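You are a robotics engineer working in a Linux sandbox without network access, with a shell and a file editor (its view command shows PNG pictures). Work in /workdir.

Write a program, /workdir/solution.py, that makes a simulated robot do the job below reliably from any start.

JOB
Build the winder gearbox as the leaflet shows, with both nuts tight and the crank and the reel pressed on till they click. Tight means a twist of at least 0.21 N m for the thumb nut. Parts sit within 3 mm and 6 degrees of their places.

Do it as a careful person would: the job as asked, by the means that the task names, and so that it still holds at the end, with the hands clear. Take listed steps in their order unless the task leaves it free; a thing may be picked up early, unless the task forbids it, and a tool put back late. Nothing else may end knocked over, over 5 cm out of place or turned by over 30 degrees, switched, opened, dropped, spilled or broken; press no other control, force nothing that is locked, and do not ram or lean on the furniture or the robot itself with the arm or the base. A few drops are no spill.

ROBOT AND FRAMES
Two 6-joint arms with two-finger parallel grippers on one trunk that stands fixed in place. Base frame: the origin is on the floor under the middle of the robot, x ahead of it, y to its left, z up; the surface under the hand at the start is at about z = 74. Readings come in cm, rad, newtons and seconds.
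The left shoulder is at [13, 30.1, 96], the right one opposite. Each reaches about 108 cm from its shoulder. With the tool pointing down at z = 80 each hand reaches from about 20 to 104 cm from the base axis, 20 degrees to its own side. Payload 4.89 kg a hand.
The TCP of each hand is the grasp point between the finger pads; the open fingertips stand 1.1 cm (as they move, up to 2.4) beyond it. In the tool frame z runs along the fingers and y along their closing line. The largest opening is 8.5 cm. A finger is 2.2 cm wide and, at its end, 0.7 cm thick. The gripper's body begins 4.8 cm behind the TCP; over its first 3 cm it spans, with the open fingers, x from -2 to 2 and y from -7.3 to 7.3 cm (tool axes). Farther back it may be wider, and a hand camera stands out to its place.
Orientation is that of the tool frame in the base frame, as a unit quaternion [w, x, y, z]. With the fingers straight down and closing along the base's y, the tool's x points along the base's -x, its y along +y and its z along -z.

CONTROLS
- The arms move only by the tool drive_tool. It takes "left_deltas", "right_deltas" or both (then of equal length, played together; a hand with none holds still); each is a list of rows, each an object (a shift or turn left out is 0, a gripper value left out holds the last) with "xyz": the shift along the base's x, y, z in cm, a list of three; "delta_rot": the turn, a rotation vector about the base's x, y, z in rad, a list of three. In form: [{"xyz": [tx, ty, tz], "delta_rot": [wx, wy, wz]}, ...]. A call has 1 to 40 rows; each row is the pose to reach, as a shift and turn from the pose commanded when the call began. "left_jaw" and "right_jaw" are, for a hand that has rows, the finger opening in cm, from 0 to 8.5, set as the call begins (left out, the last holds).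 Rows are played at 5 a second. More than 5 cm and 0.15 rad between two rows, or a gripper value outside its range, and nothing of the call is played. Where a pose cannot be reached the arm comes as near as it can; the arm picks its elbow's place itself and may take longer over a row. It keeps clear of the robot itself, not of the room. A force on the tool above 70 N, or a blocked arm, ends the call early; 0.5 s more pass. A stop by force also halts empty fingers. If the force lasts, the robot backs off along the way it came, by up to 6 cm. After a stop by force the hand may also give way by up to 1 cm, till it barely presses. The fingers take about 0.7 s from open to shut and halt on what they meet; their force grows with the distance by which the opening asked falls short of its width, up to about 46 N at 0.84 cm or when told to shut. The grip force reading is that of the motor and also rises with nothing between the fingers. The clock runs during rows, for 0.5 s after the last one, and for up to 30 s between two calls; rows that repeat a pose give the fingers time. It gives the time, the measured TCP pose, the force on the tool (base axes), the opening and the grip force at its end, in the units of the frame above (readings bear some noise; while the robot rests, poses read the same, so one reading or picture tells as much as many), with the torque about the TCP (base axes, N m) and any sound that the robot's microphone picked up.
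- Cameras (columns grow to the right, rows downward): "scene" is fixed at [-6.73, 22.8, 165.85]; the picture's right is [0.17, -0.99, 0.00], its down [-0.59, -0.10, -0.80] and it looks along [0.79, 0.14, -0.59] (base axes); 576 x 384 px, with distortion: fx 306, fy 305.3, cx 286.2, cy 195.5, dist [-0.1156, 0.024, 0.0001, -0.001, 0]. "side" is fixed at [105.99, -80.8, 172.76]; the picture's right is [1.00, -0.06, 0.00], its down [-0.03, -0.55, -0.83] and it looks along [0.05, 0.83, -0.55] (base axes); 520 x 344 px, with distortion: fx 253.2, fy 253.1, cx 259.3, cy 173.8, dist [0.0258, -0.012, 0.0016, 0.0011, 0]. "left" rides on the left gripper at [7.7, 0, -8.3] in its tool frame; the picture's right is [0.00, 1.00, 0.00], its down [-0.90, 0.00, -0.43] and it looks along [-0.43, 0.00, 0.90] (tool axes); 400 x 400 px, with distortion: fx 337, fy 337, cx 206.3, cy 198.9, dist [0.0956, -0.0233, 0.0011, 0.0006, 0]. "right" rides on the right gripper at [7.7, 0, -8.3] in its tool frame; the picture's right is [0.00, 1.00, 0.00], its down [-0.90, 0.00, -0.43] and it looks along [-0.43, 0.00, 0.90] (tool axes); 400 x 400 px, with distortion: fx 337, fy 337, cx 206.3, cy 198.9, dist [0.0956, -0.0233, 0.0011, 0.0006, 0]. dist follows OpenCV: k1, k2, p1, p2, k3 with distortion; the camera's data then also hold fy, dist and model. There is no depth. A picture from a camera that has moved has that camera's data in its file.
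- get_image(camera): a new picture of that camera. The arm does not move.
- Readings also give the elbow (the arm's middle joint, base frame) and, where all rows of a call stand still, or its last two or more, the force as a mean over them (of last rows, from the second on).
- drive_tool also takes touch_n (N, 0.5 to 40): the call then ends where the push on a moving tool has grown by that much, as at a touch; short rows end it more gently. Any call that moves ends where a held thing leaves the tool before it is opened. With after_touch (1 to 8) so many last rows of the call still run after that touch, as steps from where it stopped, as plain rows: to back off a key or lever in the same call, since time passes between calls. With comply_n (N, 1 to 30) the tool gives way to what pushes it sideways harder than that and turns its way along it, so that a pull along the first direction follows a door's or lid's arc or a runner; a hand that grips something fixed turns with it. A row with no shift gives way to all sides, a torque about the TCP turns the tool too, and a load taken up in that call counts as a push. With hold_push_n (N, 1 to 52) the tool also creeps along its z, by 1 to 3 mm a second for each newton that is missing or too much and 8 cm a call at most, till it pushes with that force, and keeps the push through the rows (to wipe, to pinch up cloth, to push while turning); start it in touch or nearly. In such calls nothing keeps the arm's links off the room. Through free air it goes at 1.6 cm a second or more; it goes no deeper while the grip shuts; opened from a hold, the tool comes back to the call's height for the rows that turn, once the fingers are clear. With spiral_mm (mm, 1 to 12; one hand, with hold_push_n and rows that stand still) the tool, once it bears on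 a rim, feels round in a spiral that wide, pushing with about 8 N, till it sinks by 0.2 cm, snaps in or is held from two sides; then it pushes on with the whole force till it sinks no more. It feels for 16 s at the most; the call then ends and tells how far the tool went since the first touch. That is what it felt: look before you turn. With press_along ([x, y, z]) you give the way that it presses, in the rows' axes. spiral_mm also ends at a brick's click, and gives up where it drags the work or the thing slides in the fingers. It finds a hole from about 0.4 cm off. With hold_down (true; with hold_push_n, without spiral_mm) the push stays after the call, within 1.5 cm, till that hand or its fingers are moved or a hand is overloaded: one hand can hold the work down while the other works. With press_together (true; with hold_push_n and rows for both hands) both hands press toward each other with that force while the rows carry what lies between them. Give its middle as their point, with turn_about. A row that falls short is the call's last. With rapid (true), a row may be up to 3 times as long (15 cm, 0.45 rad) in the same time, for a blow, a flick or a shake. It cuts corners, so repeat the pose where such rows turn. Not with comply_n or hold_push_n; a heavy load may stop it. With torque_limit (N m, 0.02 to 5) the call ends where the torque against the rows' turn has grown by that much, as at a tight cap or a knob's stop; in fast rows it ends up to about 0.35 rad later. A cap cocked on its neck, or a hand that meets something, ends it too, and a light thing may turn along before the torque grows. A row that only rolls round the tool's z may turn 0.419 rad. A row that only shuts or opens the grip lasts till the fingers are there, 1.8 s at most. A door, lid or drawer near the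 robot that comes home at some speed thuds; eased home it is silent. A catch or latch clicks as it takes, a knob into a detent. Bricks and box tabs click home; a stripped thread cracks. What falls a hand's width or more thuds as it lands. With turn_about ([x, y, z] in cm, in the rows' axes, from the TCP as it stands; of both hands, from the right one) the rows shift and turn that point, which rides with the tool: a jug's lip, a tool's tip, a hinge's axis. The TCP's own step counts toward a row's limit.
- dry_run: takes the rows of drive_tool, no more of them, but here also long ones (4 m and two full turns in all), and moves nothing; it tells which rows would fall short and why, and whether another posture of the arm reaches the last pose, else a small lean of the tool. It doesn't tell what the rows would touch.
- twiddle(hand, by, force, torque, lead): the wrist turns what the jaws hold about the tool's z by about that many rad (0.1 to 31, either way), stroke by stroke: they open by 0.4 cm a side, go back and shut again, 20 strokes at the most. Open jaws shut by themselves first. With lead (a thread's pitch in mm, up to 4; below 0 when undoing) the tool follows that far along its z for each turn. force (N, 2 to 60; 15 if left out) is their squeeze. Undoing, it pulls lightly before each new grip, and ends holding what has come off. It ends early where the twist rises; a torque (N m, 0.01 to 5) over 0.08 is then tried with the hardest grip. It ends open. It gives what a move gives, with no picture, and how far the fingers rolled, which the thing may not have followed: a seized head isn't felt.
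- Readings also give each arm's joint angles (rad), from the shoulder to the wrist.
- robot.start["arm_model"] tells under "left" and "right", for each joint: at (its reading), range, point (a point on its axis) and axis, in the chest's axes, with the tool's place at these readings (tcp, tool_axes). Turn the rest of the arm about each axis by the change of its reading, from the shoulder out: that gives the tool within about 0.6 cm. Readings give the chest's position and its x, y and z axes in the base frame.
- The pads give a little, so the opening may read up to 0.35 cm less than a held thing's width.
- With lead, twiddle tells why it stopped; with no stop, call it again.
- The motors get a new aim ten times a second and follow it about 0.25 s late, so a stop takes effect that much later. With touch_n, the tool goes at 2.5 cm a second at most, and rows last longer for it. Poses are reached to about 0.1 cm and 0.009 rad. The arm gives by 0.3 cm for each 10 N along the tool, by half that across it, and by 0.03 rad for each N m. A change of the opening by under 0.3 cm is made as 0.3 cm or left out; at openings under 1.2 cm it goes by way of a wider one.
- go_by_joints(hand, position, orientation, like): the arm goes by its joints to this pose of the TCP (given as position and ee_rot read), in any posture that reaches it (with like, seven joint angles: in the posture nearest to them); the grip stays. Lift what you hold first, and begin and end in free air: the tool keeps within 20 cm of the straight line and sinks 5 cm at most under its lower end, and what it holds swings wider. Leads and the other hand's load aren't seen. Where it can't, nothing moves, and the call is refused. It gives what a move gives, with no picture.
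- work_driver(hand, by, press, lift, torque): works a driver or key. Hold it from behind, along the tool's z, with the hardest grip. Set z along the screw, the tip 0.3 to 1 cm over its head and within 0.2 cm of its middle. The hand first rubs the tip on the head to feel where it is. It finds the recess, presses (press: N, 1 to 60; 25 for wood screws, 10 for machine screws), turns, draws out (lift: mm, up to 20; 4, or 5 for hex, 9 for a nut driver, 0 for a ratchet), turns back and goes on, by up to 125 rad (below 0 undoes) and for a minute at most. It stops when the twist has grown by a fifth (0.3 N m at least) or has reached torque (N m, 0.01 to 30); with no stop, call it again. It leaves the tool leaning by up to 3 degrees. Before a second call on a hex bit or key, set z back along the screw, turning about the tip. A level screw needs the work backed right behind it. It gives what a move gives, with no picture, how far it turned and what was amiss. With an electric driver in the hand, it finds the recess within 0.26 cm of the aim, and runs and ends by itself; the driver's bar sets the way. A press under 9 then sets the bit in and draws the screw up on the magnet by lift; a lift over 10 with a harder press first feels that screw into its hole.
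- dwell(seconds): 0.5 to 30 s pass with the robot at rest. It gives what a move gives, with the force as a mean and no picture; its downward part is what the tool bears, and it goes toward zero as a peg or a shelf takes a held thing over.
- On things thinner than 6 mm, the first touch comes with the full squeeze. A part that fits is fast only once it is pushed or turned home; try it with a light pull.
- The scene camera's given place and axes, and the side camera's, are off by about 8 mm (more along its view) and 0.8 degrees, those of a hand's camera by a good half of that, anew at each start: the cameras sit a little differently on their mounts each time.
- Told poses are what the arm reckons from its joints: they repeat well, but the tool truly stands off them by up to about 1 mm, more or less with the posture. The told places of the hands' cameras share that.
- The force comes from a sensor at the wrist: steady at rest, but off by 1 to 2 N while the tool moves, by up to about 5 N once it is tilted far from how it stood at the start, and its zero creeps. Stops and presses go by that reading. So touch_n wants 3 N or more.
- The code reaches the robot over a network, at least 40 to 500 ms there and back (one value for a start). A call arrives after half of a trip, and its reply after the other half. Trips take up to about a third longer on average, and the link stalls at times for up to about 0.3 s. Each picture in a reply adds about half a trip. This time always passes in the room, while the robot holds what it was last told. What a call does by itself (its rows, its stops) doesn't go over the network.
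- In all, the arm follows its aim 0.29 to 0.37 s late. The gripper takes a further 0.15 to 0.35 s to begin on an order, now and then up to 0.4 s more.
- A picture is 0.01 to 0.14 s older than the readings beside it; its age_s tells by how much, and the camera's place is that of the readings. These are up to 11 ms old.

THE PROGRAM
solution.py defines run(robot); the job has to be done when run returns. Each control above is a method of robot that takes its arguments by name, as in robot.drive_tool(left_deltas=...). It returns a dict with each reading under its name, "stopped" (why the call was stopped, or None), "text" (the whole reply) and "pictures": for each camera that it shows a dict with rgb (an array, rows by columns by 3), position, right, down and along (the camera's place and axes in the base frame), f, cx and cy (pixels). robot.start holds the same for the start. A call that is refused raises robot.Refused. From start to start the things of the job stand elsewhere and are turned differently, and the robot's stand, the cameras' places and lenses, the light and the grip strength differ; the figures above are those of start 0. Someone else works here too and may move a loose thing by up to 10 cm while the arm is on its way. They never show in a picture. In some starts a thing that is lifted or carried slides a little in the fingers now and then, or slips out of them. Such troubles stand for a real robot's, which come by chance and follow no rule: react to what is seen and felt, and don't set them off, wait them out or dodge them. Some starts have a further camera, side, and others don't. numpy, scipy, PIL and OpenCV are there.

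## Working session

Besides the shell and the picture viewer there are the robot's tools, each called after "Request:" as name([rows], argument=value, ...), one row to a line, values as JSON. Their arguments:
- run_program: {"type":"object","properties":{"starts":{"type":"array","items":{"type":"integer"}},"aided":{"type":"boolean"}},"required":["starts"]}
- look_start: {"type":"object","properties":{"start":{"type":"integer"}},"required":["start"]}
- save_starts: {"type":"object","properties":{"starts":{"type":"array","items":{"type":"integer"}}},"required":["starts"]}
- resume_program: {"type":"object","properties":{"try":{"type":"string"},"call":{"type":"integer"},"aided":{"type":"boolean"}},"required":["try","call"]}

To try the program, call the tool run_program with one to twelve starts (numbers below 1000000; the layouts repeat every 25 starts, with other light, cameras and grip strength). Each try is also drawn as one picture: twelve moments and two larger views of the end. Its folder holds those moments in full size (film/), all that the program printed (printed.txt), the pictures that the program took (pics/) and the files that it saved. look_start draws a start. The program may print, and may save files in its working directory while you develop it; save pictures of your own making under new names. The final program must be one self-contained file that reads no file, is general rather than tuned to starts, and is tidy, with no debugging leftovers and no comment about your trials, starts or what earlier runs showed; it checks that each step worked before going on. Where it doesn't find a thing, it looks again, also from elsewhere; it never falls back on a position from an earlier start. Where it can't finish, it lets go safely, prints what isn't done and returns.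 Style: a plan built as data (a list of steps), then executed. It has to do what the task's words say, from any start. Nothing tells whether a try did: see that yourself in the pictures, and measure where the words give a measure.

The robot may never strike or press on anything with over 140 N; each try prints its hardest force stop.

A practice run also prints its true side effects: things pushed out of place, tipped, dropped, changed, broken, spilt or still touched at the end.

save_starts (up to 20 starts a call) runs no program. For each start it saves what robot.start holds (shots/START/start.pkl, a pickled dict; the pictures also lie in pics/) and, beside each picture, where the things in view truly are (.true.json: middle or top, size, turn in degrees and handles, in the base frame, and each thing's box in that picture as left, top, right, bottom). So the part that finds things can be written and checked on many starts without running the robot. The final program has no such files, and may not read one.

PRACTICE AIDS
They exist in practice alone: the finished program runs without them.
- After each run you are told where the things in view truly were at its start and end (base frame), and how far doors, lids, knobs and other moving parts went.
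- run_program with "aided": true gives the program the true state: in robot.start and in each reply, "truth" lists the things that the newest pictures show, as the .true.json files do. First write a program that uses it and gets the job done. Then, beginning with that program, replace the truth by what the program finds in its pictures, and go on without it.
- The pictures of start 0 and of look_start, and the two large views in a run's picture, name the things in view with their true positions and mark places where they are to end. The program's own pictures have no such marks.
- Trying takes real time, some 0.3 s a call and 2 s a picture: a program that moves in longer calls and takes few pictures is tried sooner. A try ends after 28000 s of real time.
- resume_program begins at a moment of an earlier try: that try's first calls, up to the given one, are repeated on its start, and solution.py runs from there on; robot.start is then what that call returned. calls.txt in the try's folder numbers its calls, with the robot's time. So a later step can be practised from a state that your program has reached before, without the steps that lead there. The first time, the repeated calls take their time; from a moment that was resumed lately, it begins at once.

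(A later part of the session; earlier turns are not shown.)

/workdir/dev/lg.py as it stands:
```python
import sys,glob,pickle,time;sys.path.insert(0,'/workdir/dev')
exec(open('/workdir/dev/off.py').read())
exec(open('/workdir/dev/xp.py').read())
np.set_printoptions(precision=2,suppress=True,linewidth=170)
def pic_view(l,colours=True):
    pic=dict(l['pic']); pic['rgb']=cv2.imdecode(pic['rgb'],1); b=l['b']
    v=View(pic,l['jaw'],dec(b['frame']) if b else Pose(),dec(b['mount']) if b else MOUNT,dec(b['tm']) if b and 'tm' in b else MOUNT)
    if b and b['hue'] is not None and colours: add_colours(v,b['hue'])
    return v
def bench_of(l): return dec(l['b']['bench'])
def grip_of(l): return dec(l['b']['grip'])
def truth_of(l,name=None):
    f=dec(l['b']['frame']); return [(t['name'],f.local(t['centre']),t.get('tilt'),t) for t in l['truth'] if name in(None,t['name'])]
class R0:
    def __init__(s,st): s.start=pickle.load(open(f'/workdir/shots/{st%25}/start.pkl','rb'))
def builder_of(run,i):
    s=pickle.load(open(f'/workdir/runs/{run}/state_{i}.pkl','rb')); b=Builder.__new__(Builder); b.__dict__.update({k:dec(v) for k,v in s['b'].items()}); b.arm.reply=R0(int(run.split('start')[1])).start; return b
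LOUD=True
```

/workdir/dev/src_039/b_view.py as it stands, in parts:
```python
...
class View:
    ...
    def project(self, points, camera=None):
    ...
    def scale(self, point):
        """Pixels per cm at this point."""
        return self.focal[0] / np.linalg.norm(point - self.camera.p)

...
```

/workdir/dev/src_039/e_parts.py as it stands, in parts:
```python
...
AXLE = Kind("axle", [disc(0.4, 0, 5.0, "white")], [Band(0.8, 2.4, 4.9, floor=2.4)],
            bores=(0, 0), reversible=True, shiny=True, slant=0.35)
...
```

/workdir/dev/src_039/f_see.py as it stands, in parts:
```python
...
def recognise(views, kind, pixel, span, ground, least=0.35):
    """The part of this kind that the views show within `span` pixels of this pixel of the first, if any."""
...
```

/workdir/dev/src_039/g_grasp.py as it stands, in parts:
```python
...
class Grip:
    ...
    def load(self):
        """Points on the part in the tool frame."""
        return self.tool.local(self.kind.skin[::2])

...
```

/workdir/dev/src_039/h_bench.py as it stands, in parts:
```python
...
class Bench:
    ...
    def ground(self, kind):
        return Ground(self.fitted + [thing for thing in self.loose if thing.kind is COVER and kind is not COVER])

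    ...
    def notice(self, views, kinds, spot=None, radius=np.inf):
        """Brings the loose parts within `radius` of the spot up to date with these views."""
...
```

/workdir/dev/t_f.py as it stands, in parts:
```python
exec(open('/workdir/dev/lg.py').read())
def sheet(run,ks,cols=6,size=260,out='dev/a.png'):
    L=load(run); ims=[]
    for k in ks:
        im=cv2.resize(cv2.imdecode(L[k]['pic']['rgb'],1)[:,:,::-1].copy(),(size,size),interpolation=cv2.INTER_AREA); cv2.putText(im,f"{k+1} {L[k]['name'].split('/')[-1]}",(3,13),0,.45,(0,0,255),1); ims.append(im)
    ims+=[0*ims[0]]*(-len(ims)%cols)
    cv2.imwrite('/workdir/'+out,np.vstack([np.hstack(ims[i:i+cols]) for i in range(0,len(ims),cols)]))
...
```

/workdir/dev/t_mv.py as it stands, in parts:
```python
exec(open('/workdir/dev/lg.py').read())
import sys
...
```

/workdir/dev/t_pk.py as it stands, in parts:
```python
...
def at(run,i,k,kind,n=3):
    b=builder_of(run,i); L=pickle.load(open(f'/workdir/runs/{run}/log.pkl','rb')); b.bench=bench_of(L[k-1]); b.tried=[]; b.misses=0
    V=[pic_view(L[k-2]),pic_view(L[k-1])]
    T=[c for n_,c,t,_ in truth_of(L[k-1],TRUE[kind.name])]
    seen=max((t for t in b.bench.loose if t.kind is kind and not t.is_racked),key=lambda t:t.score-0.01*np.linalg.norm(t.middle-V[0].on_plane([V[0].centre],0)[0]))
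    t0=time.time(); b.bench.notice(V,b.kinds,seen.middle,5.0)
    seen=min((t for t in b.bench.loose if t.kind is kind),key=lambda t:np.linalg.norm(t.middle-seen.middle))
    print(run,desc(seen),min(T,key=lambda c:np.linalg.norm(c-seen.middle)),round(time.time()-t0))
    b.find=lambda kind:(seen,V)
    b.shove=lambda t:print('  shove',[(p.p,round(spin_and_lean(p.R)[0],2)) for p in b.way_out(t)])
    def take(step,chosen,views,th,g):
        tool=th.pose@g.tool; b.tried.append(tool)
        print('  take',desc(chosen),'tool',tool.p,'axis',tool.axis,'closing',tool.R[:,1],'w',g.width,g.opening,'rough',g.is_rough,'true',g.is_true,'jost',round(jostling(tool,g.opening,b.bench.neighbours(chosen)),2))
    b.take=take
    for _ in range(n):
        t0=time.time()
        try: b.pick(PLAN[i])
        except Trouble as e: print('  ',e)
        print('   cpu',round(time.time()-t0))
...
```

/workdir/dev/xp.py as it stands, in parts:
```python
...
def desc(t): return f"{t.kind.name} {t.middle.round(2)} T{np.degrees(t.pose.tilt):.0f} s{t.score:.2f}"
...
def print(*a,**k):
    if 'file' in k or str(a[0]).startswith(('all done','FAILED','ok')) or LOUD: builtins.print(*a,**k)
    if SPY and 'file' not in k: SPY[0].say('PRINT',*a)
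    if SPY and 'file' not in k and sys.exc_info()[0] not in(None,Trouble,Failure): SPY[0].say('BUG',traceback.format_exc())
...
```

Request:
run_program(starts=[277,278,279,280,281,282,283,284,285,286,287,288], aided=true)

```text
start 277: the program ran to its end; ended at 1240 s after 564 calls; force stops 0; side effects: gb double0 on the floor; picture: runs/039_start277/film.png
truly, at the start (base frame, cm): crank gear middle [93.4, -18.3, 76.9], turned -54.0 degrees; short spacer middle [55.7, -21.4, 75.5], turned 14.0 degrees; long spacer middle [73.0, -19.7, 75.0], turned 173.0 degrees; double gear middle [84.6, -21.4, 76.0], turned 8.0 degrees; double gear middle [102.6, -20.8, 76.0], turned -86.0 degrees; reel gear middle [104.9, -27.8, 76.5], turned -12.0 degrees; metal pillar middle [38.8, -25.4, 76.5], turned 35.0 degrees; metal pillar middle [45.6, -38.9, 76.5], turned 60.0 degrees; acrylic cover middle [72.0, -42.5, 76.5], turned -180.0 degrees; thumb nut middle [37.3, -29.9, 75.3], turned 52.0 degrees; thumb nut middle [53.4, -38.8, 75.7], turned -53.0 degrees; crank middle [48.0, -26.8, 75.9], turned 68.0 degrees; take-up reel middle [52.8, -52.8, 75.1], turned 147.0 degrees; address label middle [29.5, -44.8, 81.5], turned -180.0 degrees; label feeder middle [29.5, -49.6, 77.7], turned -180.0 degrees; gearbox base middle [72.0, -30.5, 78.6], turned -180.0 degrees
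truly, at the end (base frame, cm): crank gear middle [77.7, -30.4, 79.5], turned -47.0 degrees; long spacer middle [66.3, -30.5, 78.0], turned 80.0 degrees; double gear middle [105.2, 134.4, 1.2], turned -94.0 degrees; double gear middle [73.9, -30.5, 78.0], turned -90.0 degrees; reel gear middle [104.9, -27.8, 76.5], turned -12.0 degrees; metal pillar middle [38.8, -25.4, 76.5], turned 35.0 degrees; metal pillar middle [45.6, -38.9, 76.5], turned 60.0 degrees; acrylic cover middle [72.0, -42.5, 76.5], turned 180.0 degrees; thumb nut middle [37.3, -29.9, 75.2], turned 49.0 degrees; thumb nut middle [53.4, -38.8, 75.7], turned -53.0 degrees; crank middle [48.0, -26.8, 75.9], turned 68.0 degrees; take-up reel middle [52.8, -52.8, 75.1], turned 147.0 degrees; badge tin middle [112.0, -52.0, 74.8], turned 170.0 degrees; dice pack middle [112.0, -44.0, 74.9], turned -176.0 degrees; gearbox leaflet middle [70.8, -70.3, 87.3], turned -177.0 degrees; lead plug middle [128.7, -41.3, 74.7], turned -180.0 degrees
FAILED at 12     raise Failure(f"no {kind.name} is to be seen")
<run_path>.Failure: no double gear is to be seen

start 278: the program ran to its end; ended at 1944 s after 826 calls; force stops 0; side effects: gb nut0 on the floor; picture: runs/039_start278/film.png
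truly, at the start (base frame, cm): steel axle middle [102.7, 40.4, 77.5], turned -135.0 degrees; steel axle middle [99.8, 37.6, 77.5], turned -135.0 degrees; steel axle middle [97.0, 34.8, 77.5], turned -135.0 degrees; steel axle middle [94.2, 32.0, 77.5], turned -135.0 degrees; crank gear middle [83.7, 40.7, 77.5], turned -77.0 degrees; short spacer middle [50.2, 22.5, 74.5], turned 121.0 degrees; long spacer middle [55.4, 28.8, 74.7], turned 43.0 degrees; double gear middle [90.5, 38.5, 76.0], turned 40.0 degrees; double gear middle [98.0, 53.6, 75.7], turned -42.0 degrees; reel gear middle [85.3, 58.7, 76.2], turned -2.0 degrees; short spacer middle [67.3, 34.4, 75.5], turned 17.0 degrees; metal pillar middle [53.3, 6.6, 76.5], turned 8.0 degrees; metal pillar middle [44.2, 6.1, 74.9], turned 132.0 degrees; acrylic cover middle [81.0, 20.9, 76.5], turned -135.0 degrees; thumb nut middle [59.3, 31.4, 75.2], turned -179.0 degrees; thumb nut middle [72.1, 38.5, 75.7], turned 10.0 degrees
truly, at the end (base frame, cm): crank gear middle [76.5, 33.4, 79.5], turned -6.0 degrees; double gear middle [73.8, 30.7, 78.0], turned 119.0 degrees; double gear middle [71.2, 28.0, 79.0], turned -130.0 degrees; reel gear middle [68.5, 25.3, 80.5], turned 26.0 degrees; metal pillar middle [80.4, 37.3, 78.5], turned -67.0 degrees; metal pillar middle [64.6, 21.4, 78.5], turned -9.0 degrees; acrylic cover middle [72.5, 29.4, 80.4], turned -135.0 degrees; thumb nut middle [62.0, 16.8, 0.7], turned -57.0 degrees; thumb nut middle [80.4, 37.3, 81.4], turned 86.0 degrees; crank middle [53.1, -2.3, 75.0], turned 10.0 degrees; take-up reel middle [70.9, 3.3, 76.1], turned 90.0 degrees; gearbox kit board middle [75.3, 26.5, 75.1], turned -135.0 degrees; gearbox base middle [72.5, 29.4, 78.6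], turned -135.0 degrees; dice pack middle [110.3, 48.1, 74.9], turned -131.0 degrees; gearbox leaflet middle [93.5, 2.9, 87.3], turned -133.0 degrees; badge tin middle [116.0, 42.4, 74.8], turned -145.0 degrees
FAILED at 20 d
    raise Failure(f"no {kind.name} is to be seen")
<run_path>.Failure: no thumb nut is to be seen

start 279: the program ran to its end; ended at 2710 s after 1139 calls; force stops 0; side effects: none; picture: runs/039_start279/film.png
truly, at the start (base frame, cm): steel axle middle [102.7, 40.4, 77.5], turned -135.0 degrees; steel axle middle [99.8, 37.6, 77.5], turned -135.0 degrees; steel axle middle [97.0, 34.8, 77.5], turned -135.0 degrees; steel axle middle [94.2, 32.0, 77.5], turned -135.0 degrees; crank gear middle [98.6, 49.8, 77.5], turned -19.0 degrees; short spacer middle [55.9, 17.2, 75.5], turned 95.0 degrees; long spacer middle [55.2, 1.0, 76.0], turned 94.0 degrees; double gear middle [92.8, 41.2, 76.0], turned -91.0 degrees; double gear middle [95.7, 56.1, 75.7], turned 36.0 degrees; reel gear middle [88.6, 49.3, 76.5], turned 118.0 degrees; short spacer middle [54.1, 20.7, 75.5], turned 118.0 degrees; metal pillar middle [63.5, 30.4, 76.5], turned 169.0 degrees; metal pillar middle [44.9, 9.5, 76.5], turned 89.0 degrees; acrylic cover middle [81.0, 20.9, 76.5], turned -135.0 degrees; thumb nut middle [67.9, 35.1, 75.7], turned -140.0 degrees; thumb nut middle [52.7, 12.8, 75.7], turned -173.0 degrees
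truly, at the end (base frame, cm): steel axle middle [73.9, 30.7, 78.3], turned -90.0 degrees; steel axle middle [71.2, 28.0, 78.3], turned 60.0 degrees; crank gear middle [76.6, 33.4, 79.5], turned 43.0 degrees; double gear middle [73.9, 30.7, 78.0], turned 60.0 degrees; double gear middle [71.2, 28.0, 79.0], turned 69.0 degrees; reel gear middle [68.5, 25.3, 80.5], turned 149.0 degrees; metal pillar middle [64.6, 21.4, 78.5], turned 166.0 degrees; acrylic cover middle [72.5, 29.3, 80.4], turned 45.0 degrees; thumb nut middle [80.5, 37.3, 81.4], turned -59.0 degrees; thumb nut middle [64.6, 21.4, 81.4], turned -116.0 degrees; crank middle [75.6, 32.4, 82.6], turned -134.0 degrees; take-up reel middle [68.5, 25.3, 82.2], turned -170.0 degrees; gearbox base middle [72.5, 29.3, 78.6], turned -135.0 degrees; gearbox kit board middle [75.3, 26.5, 75.1], turned -135.0 degrees; address label middle [52.5, -10.8, 81.5], turned -135.0 degrees; label feeder middle [55.9, -14.2, 77.7], turned -135.0 degrees
all done 2710

start 280: the program ran to its end; ended at 2034 s after 811 calls; force stops 0; side effects: none; picture: runs/039_start280/film.png
truly, at the start (base frame, cm): crank gear middle [93.2, 59.9, 76.9], turned 3.0 degrees; short spacer middle [54.6, 3.3, 75.5], turned 97.0 degrees; long spacer middle [46.2, 6.4, 75.0], turned 34.0 degrees; double gear middle [72.7, 45.2, 75.7], turned -173.0 degrees; double gear middle [99.8, 48.1, 76.0], turned 124.0 degrees; reel gear middle [80.1, 52.7, 76.3], turned 38.0 degrees; short spacer middle [44.2, 9.8, 75.5], turned -163.0 degrees; metal pillar middle [57.3, 30.2, 75.5], turned 81.0 degrees; metal pillar middle [61.1, 10.3, 76.5], turned 56.0 degrees; acrylic cover middle [81.0, 20.9, 76.5], turned -135.0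 degrees; thumb nut middle [47.0, 19.5, 75.0], turned -73.0 degrees; thumb nut middle [52.0, 6.2, 75.7], turned -126.0 degrees; crank middle [56.5, 15.0, 75.9], turned -121.0 degrees; take-up reel middle [71.1, 0.6, 75.8], turned -5.0 degrees; address label middle [52.5, -10.8, 81.5], turned -135.0 degrees; label feeder middle [55.9, -14.2, 77.7], turned -135.0 degrees
truly, at the end (base frame, cm): steel axle middle [73.9, 30.7, 78.3], turned -90.0 degrees; steel axle middle [71.2, 28.0, 78.3], turned -90.0 degrees; crank gear middle [76.6, 33.4, 79.5], turned 28.0 degrees; double gear middle [73.9, 30.6, 78.0], turned -141.0 degrees; double gear middle [71.2, 27.9, 79.0], turned 153.0 degrees; reel gear middle [68.5, 25.3, 80.5], turned 87.0 degrees; metal pillar middle [80.4, 37.3, 78.5], turned 127.0 degrees; metal pillar middle [64.6, 21.4, 78.5], turned 118.0 degrees; acrylic cover middle [72.5, 29.4, 80.4], turned -135.0 degrees; thumb nut middle [80.4, 37.3, 81.4], turned -18.0 degrees; thumb nut middle [64.6, 21.4, 81.4], turned -19.0 degrees; crank middle [75.6, 32.4, 82.6], turned -136.0 degrees; take-up reel middle [68.5, 25.3, 82.2], turned 61.0 degrees; gearbox base middle [72.5, 29.3, 78.6], turned -135.0 degrees; gearbox kit board middle [75.3, 26.5, 75.1], turned -135.0 degrees; address label middle [52.5, -10.8, 81.5], turned -135.0 degrees
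all done 2034

start 281: the program ran to its end; ended at 525 s after 203 calls; force stops 0; side effects: none; picture: runs/039_start281/film.png
truly, at the start (base frame, cm): steel axle middle [97.0, 34.8, 77.5], turned -135.0 degrees; steel axle middle [94.2, 32.0, 77.5], turned -135.0 degrees; crank gear middle [91.6, 40.4, 77.5], turned -58.0 degrees; short spacer middle [40.1, 10.3, 74.5], turned -109.0 degrees; long spacer middle [64.6, 34.9, 76.0], turned 136.0 degrees; double gear middle [68.9, 37.9, 76.0], turned -148.0 degrees; double gear middle [88.2, 49.6, 76.0], turned -58.0 degrees; reel gear middle [81.7, 55.2, 76.1], turned -152.0 degrees; short spacer middle [46.5, 19.3, 74.5], turned -86.0 degrees; metal pillar middle [50.9, 20.1, 76.5], turned -148.0 degrees; metal pillar middle [68.4, 16.5, 76.5], turned 39.0 degrees; acrylic cover middle [81.0, 20.9, 76.5], turned -135.0 degrees; thumb nut middle [54.9, 22.8, 75.7], turned -177.0 degrees; thumb nut middle [59.3, 5.8, 75.7], turned -148.0 degrees; crank middle [55.1, 0.0, 75.9], turned 93.0 degrees; take-up reel middle [71.8, -0.6, 75.6], turned -62.0 degrees
truly, at the end (base frame, cm): crank gear middle [95.5, 48.9, 77.5], turned -68.0 degrees; short spacer middle [40.1, 10.3, 74.5], turned -109.0 degrees; double gear middle [68.9, 37.9, 76.0], turned -148.0 degrees; double gear middle [88.2, 49.6, 76.0], turned -58.0 degrees; reel gear middle [81.7, 55.2, 76.1], turned -152.0 degrees; short spacer middle [46.5, 19.3, 74.5], turned -86.0 degrees; metal pillar middle [50.9, 20.1, 76.5], turned -148.0 degrees; metal pillar middle [68.4, 16.5, 76.5], turned 39.0 degrees; acrylic cover middle [81.0, 20.9, 76.5], turned -135.0 degrees; thumb nut middle [54.9, 22.8, 75.7], turned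 -177.0 degrees; thumb nut middle [59.3, 5.8, 75.7], turned -148.0 degrees; crank middle [55.0, 0.0, 75.9], turned 92.0 degrees; take-up reel middle [71.8, -0.6, 75.6], turned -62.0 degrees; address label middle [52.5, -10.8, 81.5], turned -135.0 degrees; label feeder middle [55.9, -14.2, 77.7], turned -135.0 degrees; gearbox base middle [72.5, 29.3, 78.6], turned -135.0 degrees
FAILED at 3 n find
    raise Failure(f"no {kind.name} is to be seen")
<run_path>.Failure: no axle is to be seen

start 282: the program ran to its end; ended at 1791 s after 801 calls; force stops 0; side effects: none; picture: runs/039_start282/film.png
truly, at the start (base frame, cm): steel axle middle [102.7, 40.4, 77.5], turned -135.0 degrees; steel axle middle [99.8, 37.6, 77.5], turned -135.0 degrees; steel axle middle [97.0, 34.8, 77.5], turned -135.0 degrees; steel axle middle [94.2, 32.0, 77.5], turned -135.0 degrees; crank gear middle [70.0, 38.3, 77.5], turned -82.0 degrees; short spacer middle [58.3, 5.7, 75.5], turned -161.0 degrees; long spacer middle [53.4, 4.0, 76.0], turned 120.0 degrees; double gear middle [77.4, 47.2, 76.0], turned 139.0 degrees; double gear middle [97.9, 44.1, 76.0], turned -164.0 degrees; reel gear middle [83.9, 51.6, 76.5], turned 100.0 degrees; short spacer middle [54.2, 8.8, 75.5], turned 125.0 degrees; metal pillar middle [53.0, 22.1, 76.5], turned -110.0 degrees; metal pillar middle [62.8, 13.2, 76.5], turned 20.0 degrees; acrylic cover middle [81.0, 20.9, 76.5], turned -135.0 degrees; thumb nut middle [59.7, 29.1, 75.7], turned 109.0 degrees; thumb nut middle [44.5, 7.9, 75.1], turned 86.0 degrees
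truly, at the end (base frame, cm): steel axle middle [73.8, 30.7, 78.3], turned -88.0 degrees; steel axle middle [76.5, 33.4, 78.3], turned 150.0 degrees; steel axle middle [71.1, 28.0, 78.3], turned -90.0 degrees; steel axle middle [68.4, 25.3, 78.3], turned -89.0 degrees; crank gear middle [76.5, 33.4, 79.5], turned 167.0 degrees; short spacer middle [71.1, 28.0, 77.5], turned -89.0 degrees; double gear middle [73.8, 30.7, 78.0], turned -177.0 degrees; double gear middle [71.1, 28.0, 79.0], turned -125.0 degrees; reel gear middle [68.5, 25.3, 80.5], turned 129.0 degrees; metal pillar middle [64.5, 21.5, 78.5], turned -21.0 degrees; metal pillar middle [80.4, 37.2, 78.5], turned 79.0 degrees; acrylic cover middle [72.5, 29.4, 80.4], turned -135.0 degrees; thumb nut middle [80.4, 37.2, 81.4], turned -180.0 degrees; thumb nut middle [64.5, 21.4, 81.4], turned 154.0 degrees; crank middle [75.5, 32.4, 82.6], turned -135.0 degrees; take-up reel middle [68.5, 25.3, 82.2], turned -66.0 degrees
all done 1791

start 283: the program ran to its end; ended at 2383 s after 921 calls; force stops 0; side effects: none; picture: runs/039_start283/film.png
truly, at the start (base frame, cm): crank gear middle [91.0, 46.3, 77.5], turned 156.0 degrees; short spacer middle [57.3, 0.1, 75.5], turned -128.0 degrees; long spacer middle [67.3, 28.8, 76.0], turned 138.0 degrees; double gear middle [93.3, 36.1, 76.0], turned -135.0 degrees; double gear middle [92.1, 56.7, 75.9], turned -110.0 degrees; reel gear middle [76.2, 38.8, 76.5], turned 57.0 degrees; short spacer middle [54.0, 8.7, 75.5], turned -156.0 degrees; metal pillar middle [47.9, 11.2, 76.5], turned 8.0 degrees; metal pillar middle [57.8, 23.6, 75.5], turned 144.0 degrees; acrylic cover middle [84.5, 17.3, 76.5], turned -135.0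 degrees; thumb nut middle [55.8, 17.2, 75.7], turned 146.0 degrees; thumb nut middle [66.7, 12.4, 75.7], turned 139.0 degrees; crank middle [50.4, 5.5, 75.9], turned 170.0 degrees; take-up reel middle [70.6, -7.5, 75.7], turned 131.0 degrees; address label middle [56.1, -14.4, 81.5], turned -135.0 degrees; label feeder middle [59.5, -17.7, 77.7], turned -135.0 degrees
truly, at the end (base frame, cm): steel axle middle [77.4, 27.2, 78.3], turned 152.0 degrees; steel axle middle [74.7, 24.5, 78.3], turned -150.0 degrees; crank gear middle [80.1, 29.9, 79.5], turned -180.0 degrees; double gear middle [77.4, 27.2, 78.0], turned -94.0 degrees; double gear middle [74.7, 24.4, 79.0], turned -82.0 degrees; metal pillar middle [83.9, 33.7, 78.5], turned 69.0 degrees; metal pillar middle [68.1, 17.9, 78.5], turned 153.0 degrees; acrylic cover middle [76.0, 25.8, 80.4], turned -135.0 degrees; thumb nut middle [83.9, 33.7, 81.4], turned -160.0 degrees; thumb nut middle [68.1, 17.9, 81.4], turned -136.0 degrees; crank middle [79.1, 28.9, 82.6], turned -136.0 degrees; take-up reel middle [72.0, 21.8, 82.2], turned -154.0 degrees; gearbox base middle [76.0, 25.8, 78.6], turned -135.0 degrees; gearbox kit board middle [78.9, 23.0, 75.1], turned -135.0 degrees; address label middle [56.1, -14.4, 81.5], turned -135.0 degrees; label feeder middle [59.5, -17.7, 77.7], turned -135.0 degrees
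all done 2383

start 284: the program ran to its end; ended at 1755 s after 776 calls; force stops 0; side effects: none; picture: runs/039_start284/film.png
truly, at the start (base frame, cm): steel axle middle [90.7, 42.6, 77.5], turned -135.0 degrees; crank gear middle [68.8, 52.8, 77.5], turned 113.0 degrees; long spacer middle [55.3, 38.7, 76.0], turned -27.0 degrees; double gear middle [76.9, 58.7, 76.0], turned 141.0 degrees; double gear middle [97.1, 56.9, 76.0], turned 61.0 degrees; reel gear middle [87.3, 46.2, 76.5], turned -30.0 degrees; short spacer middle [63.9, 24.6, 75.5], turned 158.0 degrees; metal pillar middle [48.0, 35.9, 74.9], turned 45.0 degrees; metal pillar middle [57.6, 27.6, 76.5], turned 74.0 degrees; acrylic cover middle [77.4, 31.5, 76.5], turned -135.0 degrees; thumb nut middle [38.6, 21.1, 75.2], turned 158.0 degrees; thumb nut middle [45.9, 15.9, 75.7], turned -58.0 degrees; crank middle [52.2, 21.8, 75.9], turned 71.0 degrees; take-up reel middle [76.1, 17.8, 75.1], turned -51.0 degrees; address label middle [49.0, -0.2, 81.5], turned -135.0 degrees; label feeder middle [52.4, -3.6, 77.7], turned -135.0 degrees
truly, at the end (base frame, cm): steel axle middle [70.3, 41.4, 78.3], turned -104.0 degrees; steel axle middle [67.6, 38.7, 78.3], turned -98.0 degrees; double gear middle [70.3, 41.4, 78.0], turned -178.0 degrees; double gear middle [67.6, 38.7, 79.0], turned 103.0 degrees; reel gear middle [64.9, 36.0, 80.5], turned -5.0 degrees; metal pillar middle [61.0, 32.1, 78.5], turned 0.0 degrees; acrylic cover middle [68.9, 40.0, 80.4], turned -135.0 degrees; thumb nut middle [61.0, 32.1, 81.4], turned -135.0 degrees; thumb nut middle [76.8, 47.9, 81.4], turned -4.0 degrees; crank middle [72.0, 43.0, 82.6], turned -135.0 degrees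; take-up reel middle [64.9, 36.0, 82.2], turned 36.0 degrees; gearbox base middle [68.9, 40.0, 78.6], turned -135.0 degrees; gearbox kit board middle [71.8, 37.1, 75.1], turned -135.0 degrees; gearbox leaflet middle [99.7, 16.7, 87.3], turned -138.0 degrees; address label middle [49.0, -0.2, 81.5], turned -135.0 degrees; label feeder middle [52.4, -3.6, 77.7], turned -135.0 degrees
all done 1755

start 285: the program ran to its end; ended at 1578 s after 705 calls; force stops 0; side effects: none; picture: runs/039_start285/film.png
truly, at the start (base frame, cm): steel axle middle [99.8, 37.6, 77.5], turned -135.0 degrees; steel axle middle [97.0, 34.8, 77.5], turned -135.0 degrees; crank gear middle [89.2, 49.3, 77.5], turned 113.0 degrees; short spacer middle [68.3, 32.8, 75.5], turned -45.0 degrees; long spacer middle [46.2, 5.1, 74.7], turned -45.0 degrees; double gear middle [94.3, 58.1, 75.6], turned 93.0 degrees; double gear middle [100.2, 51.8, 75.6], turned 159.0 degrees; reel gear middle [70.4, 43.8, 76.2], turned 83.0 degrees; short spacer middle [50.9, 20.6, 75.5], turned 35.0 degrees; metal pillar middle [64.5, 10.6, 76.5], turned -67.0 degrees; metal pillar middle [60.6, 27.8, 76.5], turned 34.0 degrees; acrylic cover middle [81.0, 20.9, 76.5], turned -135.0 degrees; thumb nut middle [51.3, 1.5, 75.3], turned -10.0 degrees; thumb nut middle [63.7, 33.7, 75.7], turned 57.0 degrees; crank middle [44.6, 11.5, 75.9], turned -69.0 degrees; take-up reel middle [65.7, -4.2, 75.9], turned 152.0 degrees
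truly, at the end (base frame, cm): steel axle middle [73.8, 30.7, 78.3], turned 119.0 degrees; steel axle middle [71.1, 28.0, 78.3], turned -89.0 degrees; crank gear middle [76.5, 33.4, 79.5], turned 135.0 degrees; double gear middle [71.2, 28.0, 79.0], turned 137.0 degrees; double gear middle [73.8, 30.7, 78.0], turned 173.0 degrees; reel gear middle [68.5, 25.3, 80.5], turned 111.0 degrees; metal pillar middle [64.6, 21.4, 78.5], turned -10.0 degrees; metal pillar middle [80.4, 37.3, 78.5], turned 97.0 degrees; acrylic cover middle [72.5, 29.3, 80.4], turned -135.0 degrees; thumb nut middle [64.6, 21.4, 81.4], turned 60.0 degrees; thumb nut middle [80.4, 37.3, 81.4], turned 85.0 degrees; crank middle [75.5, 32.4, 82.6], turned -135.0 degrees; take-up reel middle [68.5, 25.3, 82.2], turned -121.0 degrees; gearbox base middle [72.5, 29.3, 78.6], turned -135.0 degrees; gearbox kit board middle [75.3, 26.5, 75.1], turned -135.0 degrees; address label middle [52.5, -10.8, 81.5], turned -135.0 degrees
all done 1578

start 286: the program ran to its end; ended at 1923 s after 773 calls; force stops 0; side effects: gb short1 on the floor; picture: runs/039_start286/film.png
truly, at the start (base frame, cm): steel axle middle [97.0, 34.8, 77.5], turned -135.0 degrees; steel axle middle [94.2, 32.0, 77.5], turned -135.0 degrees; crank gear middle [103.5, 49.2, 76.9], turned 54.0 degrees; short spacer middle [59.4, 25.9, 75.5], turned -139.0 degrees; long spacer middle [63.2, 29.1, 76.0], turned 11.0 degrees; double gear middle [84.5, 41.4, 76.0], turned -117.0 degrees; double gear middle [90.2, 35.8, 76.0], turned -149.0 degrees; reel gear middle [67.5, 41.0, 76.1], turned 149.0 degrees; short spacer middle [54.0, 21.4, 75.5], turned -91.0 degrees; metal pillar middle [46.9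, 16.5, 76.5], turned 33.0 degrees; metal pillar middle [54.4, 2.8, 76.5], turned -94.0 degrees; acrylic cover middle [81.0, 20.9, 76.5], turned -135.0 degrees; thumb nut middle [63.1, 8.6, 75.7], turned -53.0 degrees; thumb nut middle [51.4, 11.0, 75.7], turned -172.0 degrees; crank middle [57.7, 14.6, 75.9], turned -172.0 degrees; take-up reel middle [62.8, -1.8, 76.1], turned -112.0 degrees
truly, at the end (base frame, cm): crank gear middle [77.0, 33.0, 79.5], turned -147.0 degrees; long spacer middle [68.7, 25.1, 78.0], turned 75.0 degrees; double gear middle [74.2, 30.4, 78.0], turned 32.0 degrees; double gear middle [71.4, 27.8, 79.0], turned 22.0 degrees; reel gear middle [67.8, 40.9, 76.1], turned 150.0 degrees; metal pillar middle [47.1, 16.5, 76.5], turned 32.0 degrees; metal pillar middle [54.5, 2.8, 76.5], turned -95.0 degrees; acrylic cover middle [81.2, 20.5, 76.5], turned -136.0 degrees; thumb nut middle [63.3, 8.4, 75.7], turned -53.0 degrees; thumb nut middle [51.6, 11.0, 75.7], turned -172.0 degrees; crank middle [57.9, 14.5, 75.9], turned -172.0 degrees; take-up reel middle [62.8, -2.0, 76.1], turned -113.0 degrees; address label middle [52.5, -10.8, 81.5], turned -135.0 degrees; label feeder middle [55.9, -14.2, 77.7], turned -135.0 degrees; gearbox leaflet middle [86.4, -2.0, 87.3], turned -139.0 degrees; gearbox base middle [72.8, 29.1, 78.6], turned -136.0 degrees
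FAILED at 13    raise Failure(f"no {kind.name} is to be seen")
<run_path>.Failure: no short spacer is to be seen

start 287: the program ran to its end; ended at 1841 s after 745 calls; force stops 0; side effects: none; picture: runs/039_start287/film.png
truly, at the start (base frame, cm): steel axle middle [101.2, -44.0, 77.5], turned -180.0 degrees; steel axle middle [97.2, -44.0, 77.5], turned -180.0 degrees; steel axle middle [93.2, -44.0, 77.5], turned -180.0 degrees; steel axle middle [89.2, -44.0, 77.5], turned -180.0 degrees; crank gear middle [89.6, -23.6, 77.5], turned -84.0 degrees; short spacer middle [52.3, -25.4, 75.5], turned 39.0 degrees; long spacer middle [49.6, -32.4, 76.0], turned 61.0 degrees; double gear middle [90.5, -31.6, 76.0], turned -52.0 degrees; double gear middle [76.2, -22.0, 76.0], turned 1.0 degrees; reel gear middle [99.6, -20.8, 76.5], turned -22.0 degrees; short spacer middle [60.3, -38.2, 75.5], turned 19.0 degrees; metal pillar middle [65.7, -23.4, 76.5], turned 107.0 degrees; metal pillar middle [55.2, -17.6, 74.9], turned 0.0 degrees; acrylic cover middle [72.0, -42.5, 76.5], turned -180.0 degrees; thumb nut middle [44.0, -31.3, 75.7], turned 93.0 degrees; thumb nut middle [43.4, -24.7, 75.7], turned 81.0 degrees
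truly, at the end (base frame, cm): steel axle middle [73.9, -30.5, 78.3], turned -136.0 degrees; steel axle middle [70.1, -30.5, 78.3], turned -165.0 degrees; steel axle middle [66.4, -30.5, 78.3], turned -163.0 degrees; crank gear middle [77.7, -30.4, 79.5], turned -73.0 degrees; short spacer middle [74.0, -30.5, 79.5], turned 167.0 degrees; long spacer middle [66.3, -30.5, 78.0], turned 65.0 degrees; double gear middle [70.1, -30.5, 79.0], turned -61.0 degrees; double gear middle [73.9, -30.5, 78.0], turned -1.0 degrees; reel gear middle [66.4, -30.5, 80.5], turned -38.0 degrees; metal pillar middle [83.2, -30.5, 78.5], turned 14.0 degrees; metal pillar middle [60.8, -30.5, 78.5], turned -43.0 degrees; acrylic cover middle [72.0, -30.5, 80.4], turned -180.0 degrees; thumb nut middle [83.2, -30.5, 81.4], turned 88.0 degrees; thumb nut middle [60.8, -30.5, 81.4], turned 72.0 degrees; crank middle [76.3, -30.4, 82.6], turned -180.0 degrees; take-up reel middle [66.4, -30.5, 82.2], turned 157.0 degrees
all done 1841

start 288: the program ran to its end; ended at 428 s after 172 calls; force stops 0; side effects: none; picture: runs/039_start288/film.png
truly, at the start (base frame, cm): steel axle middle [94.2, 32.0, 77.5], turned -135.0 degrees; crank gear middle [81.2, 49.1, 77.5], turned 9.0 degrees; short spacer middle [70.0, 38.3, 75.5], turned 28.0 degrees; long spacer middle [51.2, 23.9, 75.0], turned 22.0 degrees; double gear middle [87.5, 41.0, 76.0], turned 89.0 degrees; double gear middle [95.4, 56.7, 75.6], turned 4.0 degrees; reel gear middle [102.6, 49.7, 76.2], turned -115.0 degrees; short spacer middle [57.1, 17.0, 75.5], turned -130.0 degrees; metal pillar middle [43.6, 16.0, 75.5], turned 92.0 degrees; metal pillar middle [55.8, 11.4, 76.5], turned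 147.0 degrees; acrylic cover middle [81.0, 20.9, 76.5], turned -135.0 degrees; thumb nut middle [48.8, 14.8, 75.7], turned 72.0 degrees; thumb nut middle [63.8, 35.8, 75.3], turned 180.0 degrees; crank middle [45.2, 7.7, 75.5], turned -164.0 degrees; take-up reel middle [79.7, 5.9, 75.1], turned -82.0 degrees; address label middle [52.5, -10.8, 81.5], turned -135.0 degrees
truly, at the end (base frame, cm): steel axle middle [73.8, 30.7, 78.3], turned -90.0 degrees; steel axle middle [71.2, 28.0, 78.3], turned -90.0 degrees; steel axle middle [68.5, 25.3, 78.3], turned -90.0 degrees; crank gear middle [81.2, 49.1, 77.5], turned 9.0 degrees; short spacer middle [70.0, 38.3, 75.5], turned 28.0 degrees; double gear middle [87.5, 41.0, 76.0], turned 89.0 degrees; double gear middle [95.4, 56.7, 75.6], turned 4.0 degrees; reel gear middle [102.6, 49.7, 76.2], turned -115.0 degrees; metal pillar middle [43.6, 16.0, 75.5], turned 92.0 degrees; metal pillar middle [55.8, 11.4, 76.5], turned 147.0 degrees; acrylic cover middle [81.0, 20.9, 76.5], turned -135.0 degrees; thumb nut middle [48.8, 14.8, 75.7], turned 72.0 degrees; thumb nut middle [63.8, 35.8, 75.2], turned 180.0 degrees; crank middle [45.2, 7.8, 75.5], turned -163.0 degrees; take-up reel middle [79.7, 5.9, 75.1], turned -82.0 degrees; gearbox base middle [72.5, 29.3, 78.6], turned -135.0 degrees
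FAILED at 3 n find
    raise Failure(f"no {kind.name} is to be seen")
<run_path>.Failure: no axle is to be seen
```

```bash
cd /workdir; for d in runs/039*; do echo $d $(grep -c INJECT $d/trace.txt) real $(grep -c "! drive_tool.*held thing left" $d/trace.txt) bug $(grep -c BUG $d/trace.txt) shove $(grep -c SHOVE $d/trace.txt); done; for r in 281 288; do grep -v "^  File\|^    " runs/039_start$r/trace.txt | sed 's/survey cpu \([0-9]*\).*CLUTTER.*/survey cpu \1/' | tail -22 | cut -c1-220; echo; done
```

```text
runs/039_start277 4 real 1 bug 0 shove 0
runs/039_start278 10 real 0 bug 0 shove 0
runs/039_start279 13 real 4 bug 0 shove 0
runs/039_start280 14 real 1 bug 0 shove 0
runs/039_start281 2 real 0 bug 0 shove 0
runs/039_start282 11 real 0 bug 0 shove 1
runs/039_start283 13 real 0 bug 0 shove 0
runs/039_start284 9 real 0 bug 0 shove 0
runs/039_start285 9 real 1 bug 0 shove 0
runs/039_start286 7 real 0 bug 0 shove 0
runs/039_start287 10 real 0 bug 0 shove 0
runs/039_start288 1 real 0 bug 0 shove 0
[111 t242 p28]   ! drive_tool the left tool went since the first touch: [-0.19, -0.07, -0.02] stopped in row 3 (left hand): it sank and bears again, or is held from two sides
[111 t242 p28]   push 15 4 [-1.77  0.02  0.78] the left tool went since the first touch: [-0.19, -0.07, -0.02] stopped in row 3 (left hand): it sank and bears again, or is held from two sides | after [-0.5  0.5  1.1] [-1
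[111 t242 p28]   down? h-seat -0.02 xy [0.13 0.02] F[-0.5  0.5  1.1] w0.76 | the left tool went since the first touch: [-0.19, -0.07, -0.02] 
[115 t247 p29]   left truth-est [-0.01 -0.01 -0.01] T0
[115 t247 p29] STEP 3 fit the axle at x = -5.7 cm
[122 t259 p30]   picked w0.76 pitch20 rest0 true1 rough0 open1.8 tip[-0.22  0.23  2.88]
[123 t261 p30] INJECT drop at [-29.16  13.48   5.48] axle
[125 t264 p30] PRINT fit the axle at x = -5.7 cm: a move was cut short (injected: the held thing left the tool)
[125 t264 p30]   RECOVER [-28.78  13.12  10.63] F[0.4 0.  0.5] w0.00 | 
[130 t271 p31]   look_round axle [-29.16  13.48   7.96] T0 s1.00 -> axle [-41.2   12.96  -0.6 ] T90 s0.53 truth-est [12.13  0.74  3.09] T8
[146 t298 p39]   survey cpu 31
[162 t356 p47]   survey cpu 39
[166 t395 p49]   inspect axle [-41.02  13.1   -0.6 ] T90 s0.57 -> None truth-est [11.95  0.59  3.09] T8
[182 t425 p57]   survey cpu 48
[186 t464 p59]   inspect axle [-41.92  13.18  -0.6 ] T90 s0.57 -> None 
[202 t494 p67]   survey cpu 39
[202 t494 p67] Traceback (most recent call last):
<run_path>.Failure: no axle is to be seen

[203 t525 p67] PRINT FAILED at 3 n find
<run_path>.Failure: no axle is to be seen


[71 t143 p21]   down? h-seat 0.02 xy [0.   0.08] F[-0.4 -0.6  1.1] w0.76 | stopped in row 11 (left hand): the force on the tool changed by 
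[75 t147 p22]   left truth-est [-0.03  0.05 -0.04] T0
[75 t147 p22] STEP 3 fit the axle at x = -5.7 cm
[82 t158 p23]   picked w0.76 pitch20 rest0 true1 rough0 open1.8 tip[-0.25  0.18  2.83]
[84 t161 p23] INJECT drop at [-21.2    9.     5.46] axle
[86 t164 p23] PRINT fit the axle at x = -5.7 cm: a move was cut short (injected: the held thing left the tool)
[86 t164 p23]   RECOVER [-20.88   8.69  10.64] F[ 1.1 -1.1  1.1] w0.00 | 
[91 t171 p24]   look_round axle [-21.28   8.99   8.  ] T1 s1.00 -> axle [-12.51  11.06   2.5 ] T0 s0.55 truth-est [-14.42   1.42   1.16] T0
[107 t197 p32]   survey cpu 36
[123 t252 p40]   survey cpu 35
[127 t290 p42]   inspect axle [-34.33   6.37   1.5 ] T0 s0.60 -> None truth-est [7.4  6.11 2.16] T0
[131 t297 p44]   inspect axle [-41.06  12.98  -0.6 ] T90 s0.51 -> None truth-est [14.13 -0.5   4.26] T0
[147 t324 p52]   survey cpu 58
[151 t362 p54]   inspect axle [-28.17  12.32   2.5 ] T0 s0.61 -> None truth-est [1.24 0.16 1.16] T0
[167 t387 p62]   survey cpu 45
[171 t424 p64]   inspect axle [-6.   -9.24  2.5 ] T0 s0.55 -> None truth-est [4.07 9.29 0.76] T0
[171 t424 p64] Traceback (most recent call last):
<run_path>.Failure: no axle is to be seen

[172 t428 p64] PRINT FAILED at 3 n find
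<run_path>.Failure: no axle is to be seen
```

```bash
cd /workdir && python3 - <<'E'
exec(open('dev/lg.py').read())
ims=[];ms=[]
for run,ks in (('039_start281',(31,33,41,51)),('039_start288',(24,26,53,54))):
    L=pickle.load(open(f'runs/{run}/log.pkl','rb'))
    for k in ks:
        v=pic_view(L[k-1]); T=[(c,t,tt) for n,c,t,tt in truth_of(L[k-1],'steel axle') if c[0]<-20]
        c=T[0][0] if T else c
        px=v.project(c+1.0*Z); print(run,k,c,T and T[0][1],px,round(v.scale(c),1))
        ims.append(cv2.resize(cv2.getRectSubPix(np.uint8(v.rgb[...,::-1]),(100,100),tuple(px)),None,fx=1.6,fy=1.6))
        ms.append(cv2.resize(cv2.getRectSubPix(np.uint8(255*v.colours['white']),(100,100),tuple(px)),None,fx=1.6,fy=1.6)[...,None].repeat(3,-1))
cv2.imwrite('dev/a.png',np.vstack([np.hstack(ims),np.hstack(ms)]))
E
```

```text
039_start281 31 [-29.07  13.69   2.49] 8 [202.77 179.17] 10.9
039_start281 33 [-29.07  13.69   2.49] 8 [153.43 183.56] 10.7
039_start281 41 [-29.07  13.69   2.49] 8 [154.86 183.2 ] 10.7
039_start281 51 [-29.07  13.69   2.49] 8 [160.13 144.58] 11.2
039_start288 24 [-26.93  12.48   3.66] 0 [225.93 241.93] 10.4
039_start288 26 [-26.93  12.48   3.66] 0 [143.08 165.05] 11.5
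039_start288 53 [-26.93  12.48   3.66] 0 [ 82.32 164.1 ] 18.1
039_start288 54 [-26.93  12.48   3.66] 0 [307.5  172.45] 18.3
```

View /workdir/dev/a.png

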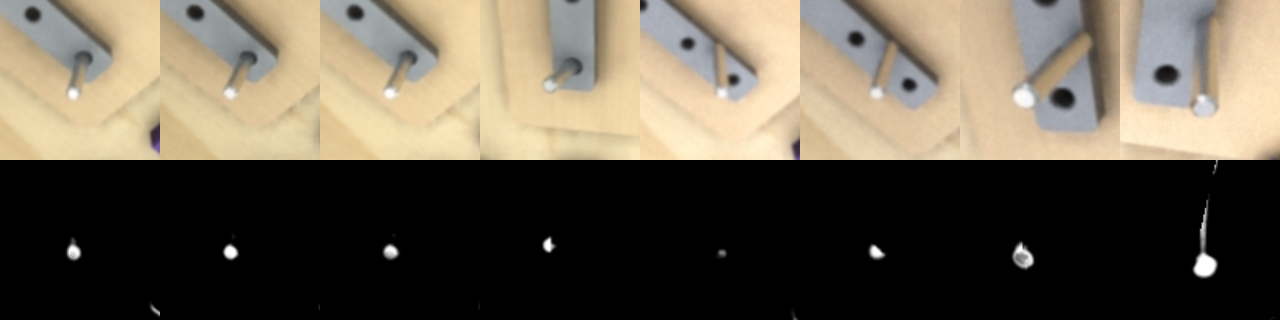

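```bash
cd /workdir && cat > dev/t_ax.py <<'E'
exec(open('/workdir/dev/lg.py').read())
CASES=[('039_start281',[(31,),(33,),(41,),(51,)]),('039_start288',[(24,),(26,),(53,54)]),('034_start183',[(24,),(26,),(34,)])]
def case(run,ks):
    L=pickle.load(open(f'/workdir/runs/{run}/log.pkl','rb')); V=[pic_view(L[k-1]) for k in ks]; B=bench_of(L[ks[-1]-1])
    c=[c for l in L[ks[0]-8:ks[-1]+1] for n,c,t,tt in truth_of(l,'steel axle') if c[0]<-20][-1]
    return V,B,c
if __name__=='__main__':
  for run,K in CASES:
    for ks in K:
        V,B,c=case(run,ks); g=B.ground(AXLE); top=c+2.5*Z
        px=V[0].project(top); m=np.argwhere(V[0].colours['white']>0.5)[:,::-1]; m=m[np.linalg.norm(m-px,axis=1)<12]
        r=recognise(V,AXLE,m.mean(0) if len(m) else px,int(V[0].scale(c)*0.9*AXLE.radius),g)
        B.loose=[t for t in B.loose if t.kind is not AXLE]; B.strays.add(AXLE); B.notice(V,[AXLE],c,6)
        print(run,ks,c,len(m),'| rec',r and desc(r),'| notice',[desc(t) for t in B.loose if t.kind is AXLE])
E
python3 dev/t_ax.py
```

```text
039_start281 (31,) [-29.07  13.69   2.49] 54 | rec axle [-28.69  13.87   3.7 ] T0 s-0.02 | notice []
039_start281 (33,) [-29.07  13.69   2.49] 52 | rec axle [-28.81  13.82   3.7 ] T0 s0.01 | notice []
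039_start281 (41,) [-29.07  13.69   2.49] 52 | rec axle [-28.78  13.81   3.67] T0 s0.01 | notice []
039_start281 (51,) [-29.07  13.69   2.49] 38 | rec axle [-28.23  13.74   3.7 ] T0 s0.39 | notice []
039_start288 (24,) [-26.93  12.48   3.66] 5 | rec None | notice []
039_start288 (26,) [-26.93  12.48   3.66] 48 | rec axle [-27.19  12.98   2.57] T1 s0.63 | notice []
039_start288 (53, 54) [-26.93  12.48   3.66] 105 | rec axle [-26.65  12.18   2.5 ] T0 s0.07 | notice []
034_start183 (24,) [-28.31  12.92   3.72] 24 | rec axle [-29.15  13.5    2.5 ] T0 s0.60 | notice ['axle [-29.15  13.5    2.5 ] T0 s0.60']
034_start183 (26,) [-28.31  12.92   3.72] 50 | rec axle [-28.74  13.8    3.7 ] T0 s0.04 | notice []
034_start183 (34,) [-28.31  12.92   3.72] 47 | rec axle [-28.75  13.71   2.5 ] T0 s0.73 | notice []
```

```bash
cd /workdir && for r in 277 278 286; do grep "INJECT\|held thing left" runs/039_start$r/trace.txt | grep -v PRINT | tail -2 | cut -c1-150; done; grep -h "INJECT" runs/029_start151/trace.txt runs/034_start193/trace.txt | tail -20 | cut -c1-100 | grep "pillar\|reel" ; grep -n "truth-est" runs/039_start286/trace.txt | grep "left truth" | cut -c1-80; grep -B3 -A12 SHOVE runs/039_start282/trace.txt | cut -c1-200
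```

```text
[446 t934 p131]   ! drive_tool stopped in row 5 (right hand): the held thing left the tool
[446 t934 p131]   RECOVER [-5.46 -2.85 13.09] F[ 0.2 -0.2  0. ] w0.00 | stopped in row 5 (right hand): the held thing left the tool
[524 t1051 p119] INJECT drop at [33.4  -3.37  3.8 ] pillar
[658 t1367 p160] INJECT drop at [13.01 -7.8   2.6 ] thumb nut
[609 t1488 p163] INJECT drop at [ 1.91 -0.05  9.49] double gear
[675 t1630 p177] INJECT drop at [-1.94  0.03  7.63] short spacer
[564 t1130 p144] INJECT drop at [ 8.25 -4.62  8.76] pillar
9:[44 t108 p16]   left truth-est [ 0.08 -0.13 -0.08] T0
23:[93 t219 p29]   left truth-est [ 0.06 -0.12 -0.08] T0
42:[169 t393 p50]   left truth-est [ 0.04 -0.12 -0.08] T180
142:[499 t1267 p137]   left truth-est [ 0.03  0.46 -0.1 ] T0
154:[523 t1335 p142]   left truth-est [ 0.06  0.3  -0.08] T0
168:[555 t1393 p151]   left truth-est [ 0.01  0.22 -0.08] T0
184:[595 t1467 p160]   left truth-est [ 0.11  0.38 -0.08] T0
210:[662 t1609 p174]   left truth-est [-0.01  0.23 -0.08] T0
[555 t1038 p147]   RECOVER [-13.9    9.33   8.45] F[ 0.1 -0.4  0.3] w3.59 | 
[560 t1045 p148]   look_round pillar [-12.78  10.46   3.4 ] T17 s0.68 -> pillar [-35.92  12.72   0.72] T33 s0.60 truth-est [ 24.68 -12.74   2.76] T0; pillar [-40.56  11.17   0.66] T40 s0.55 truth-est 
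[564 t1051 p150]   inspect cover [-0.35  5.88  1.23] T24 s0.66 -> cover [-0.35  5.88  1.23] T24 s0.94 truth-est [-0.14  0.04  0.05] T23
[564 t1051 p150]   SHOVE cover [-0.35  5.88  1.23] T24 s0.66 [array([13.65,  5.91,  2.67]), array([-4.35,  5.88,  2.67])]
[568 t1070 p150] PRINT fit the cover at x = +0.0 cm: the cover has had to be shoved to where the fingers can get at it
[568 t1070 p150]   RECOVER [-3.8   5.86  2.71] F[-0.1  0.1  0.1] w0.00 | 
[573 t1077 p151]   look_round cover [-18.29   5.83   1.29] T24 s0.66 -> cover [-17.7    6.83   0.3 ] T0 s0.91 truth-est [-0.05 -0.06 -0.02] T0
[577 t1083 p153]   inspect cover [-17.7    6.83   0.3 ] T0 s0.91 -> cover [-17.72   6.79   0.3 ] T0 s0.89 truth-est [-0.03 -0.02 -0.02] T0
[583 t1094 p154]   picked w5.22 pitch0 rest0 true1 rough0 open1.8 tip[-0.03  0.    0.17]
[586 t1099 p155]   held truth-est [-0.12 -0.1  -0.02] T0
[586 t1099 p155]   slide [0.12 0.66]
[588 t1104 p155]   down? h-seat -0.01 xy [-0.01  0.02] F[ 0.3 -0.3  1.3] w5.22 | stopped in row 16 (left hand): the force on the tool changed by 
[592 t1108 p156]   left truth-est [-0.14 -0.09 -0.02] T0
[592 t1108 p156] STEP 18 press down the cover at x = +0.0 cm
[595 t1114 p156]   touch -0.07 F[0.  0.1 1.1] w0.00 | stopped in row 11 (left hand): the fo
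[599 t1121 p156]   touch -0.09 F[0.1 0.2 0.7] w0.00 | stopped in row 11 (left hand): the fo
```

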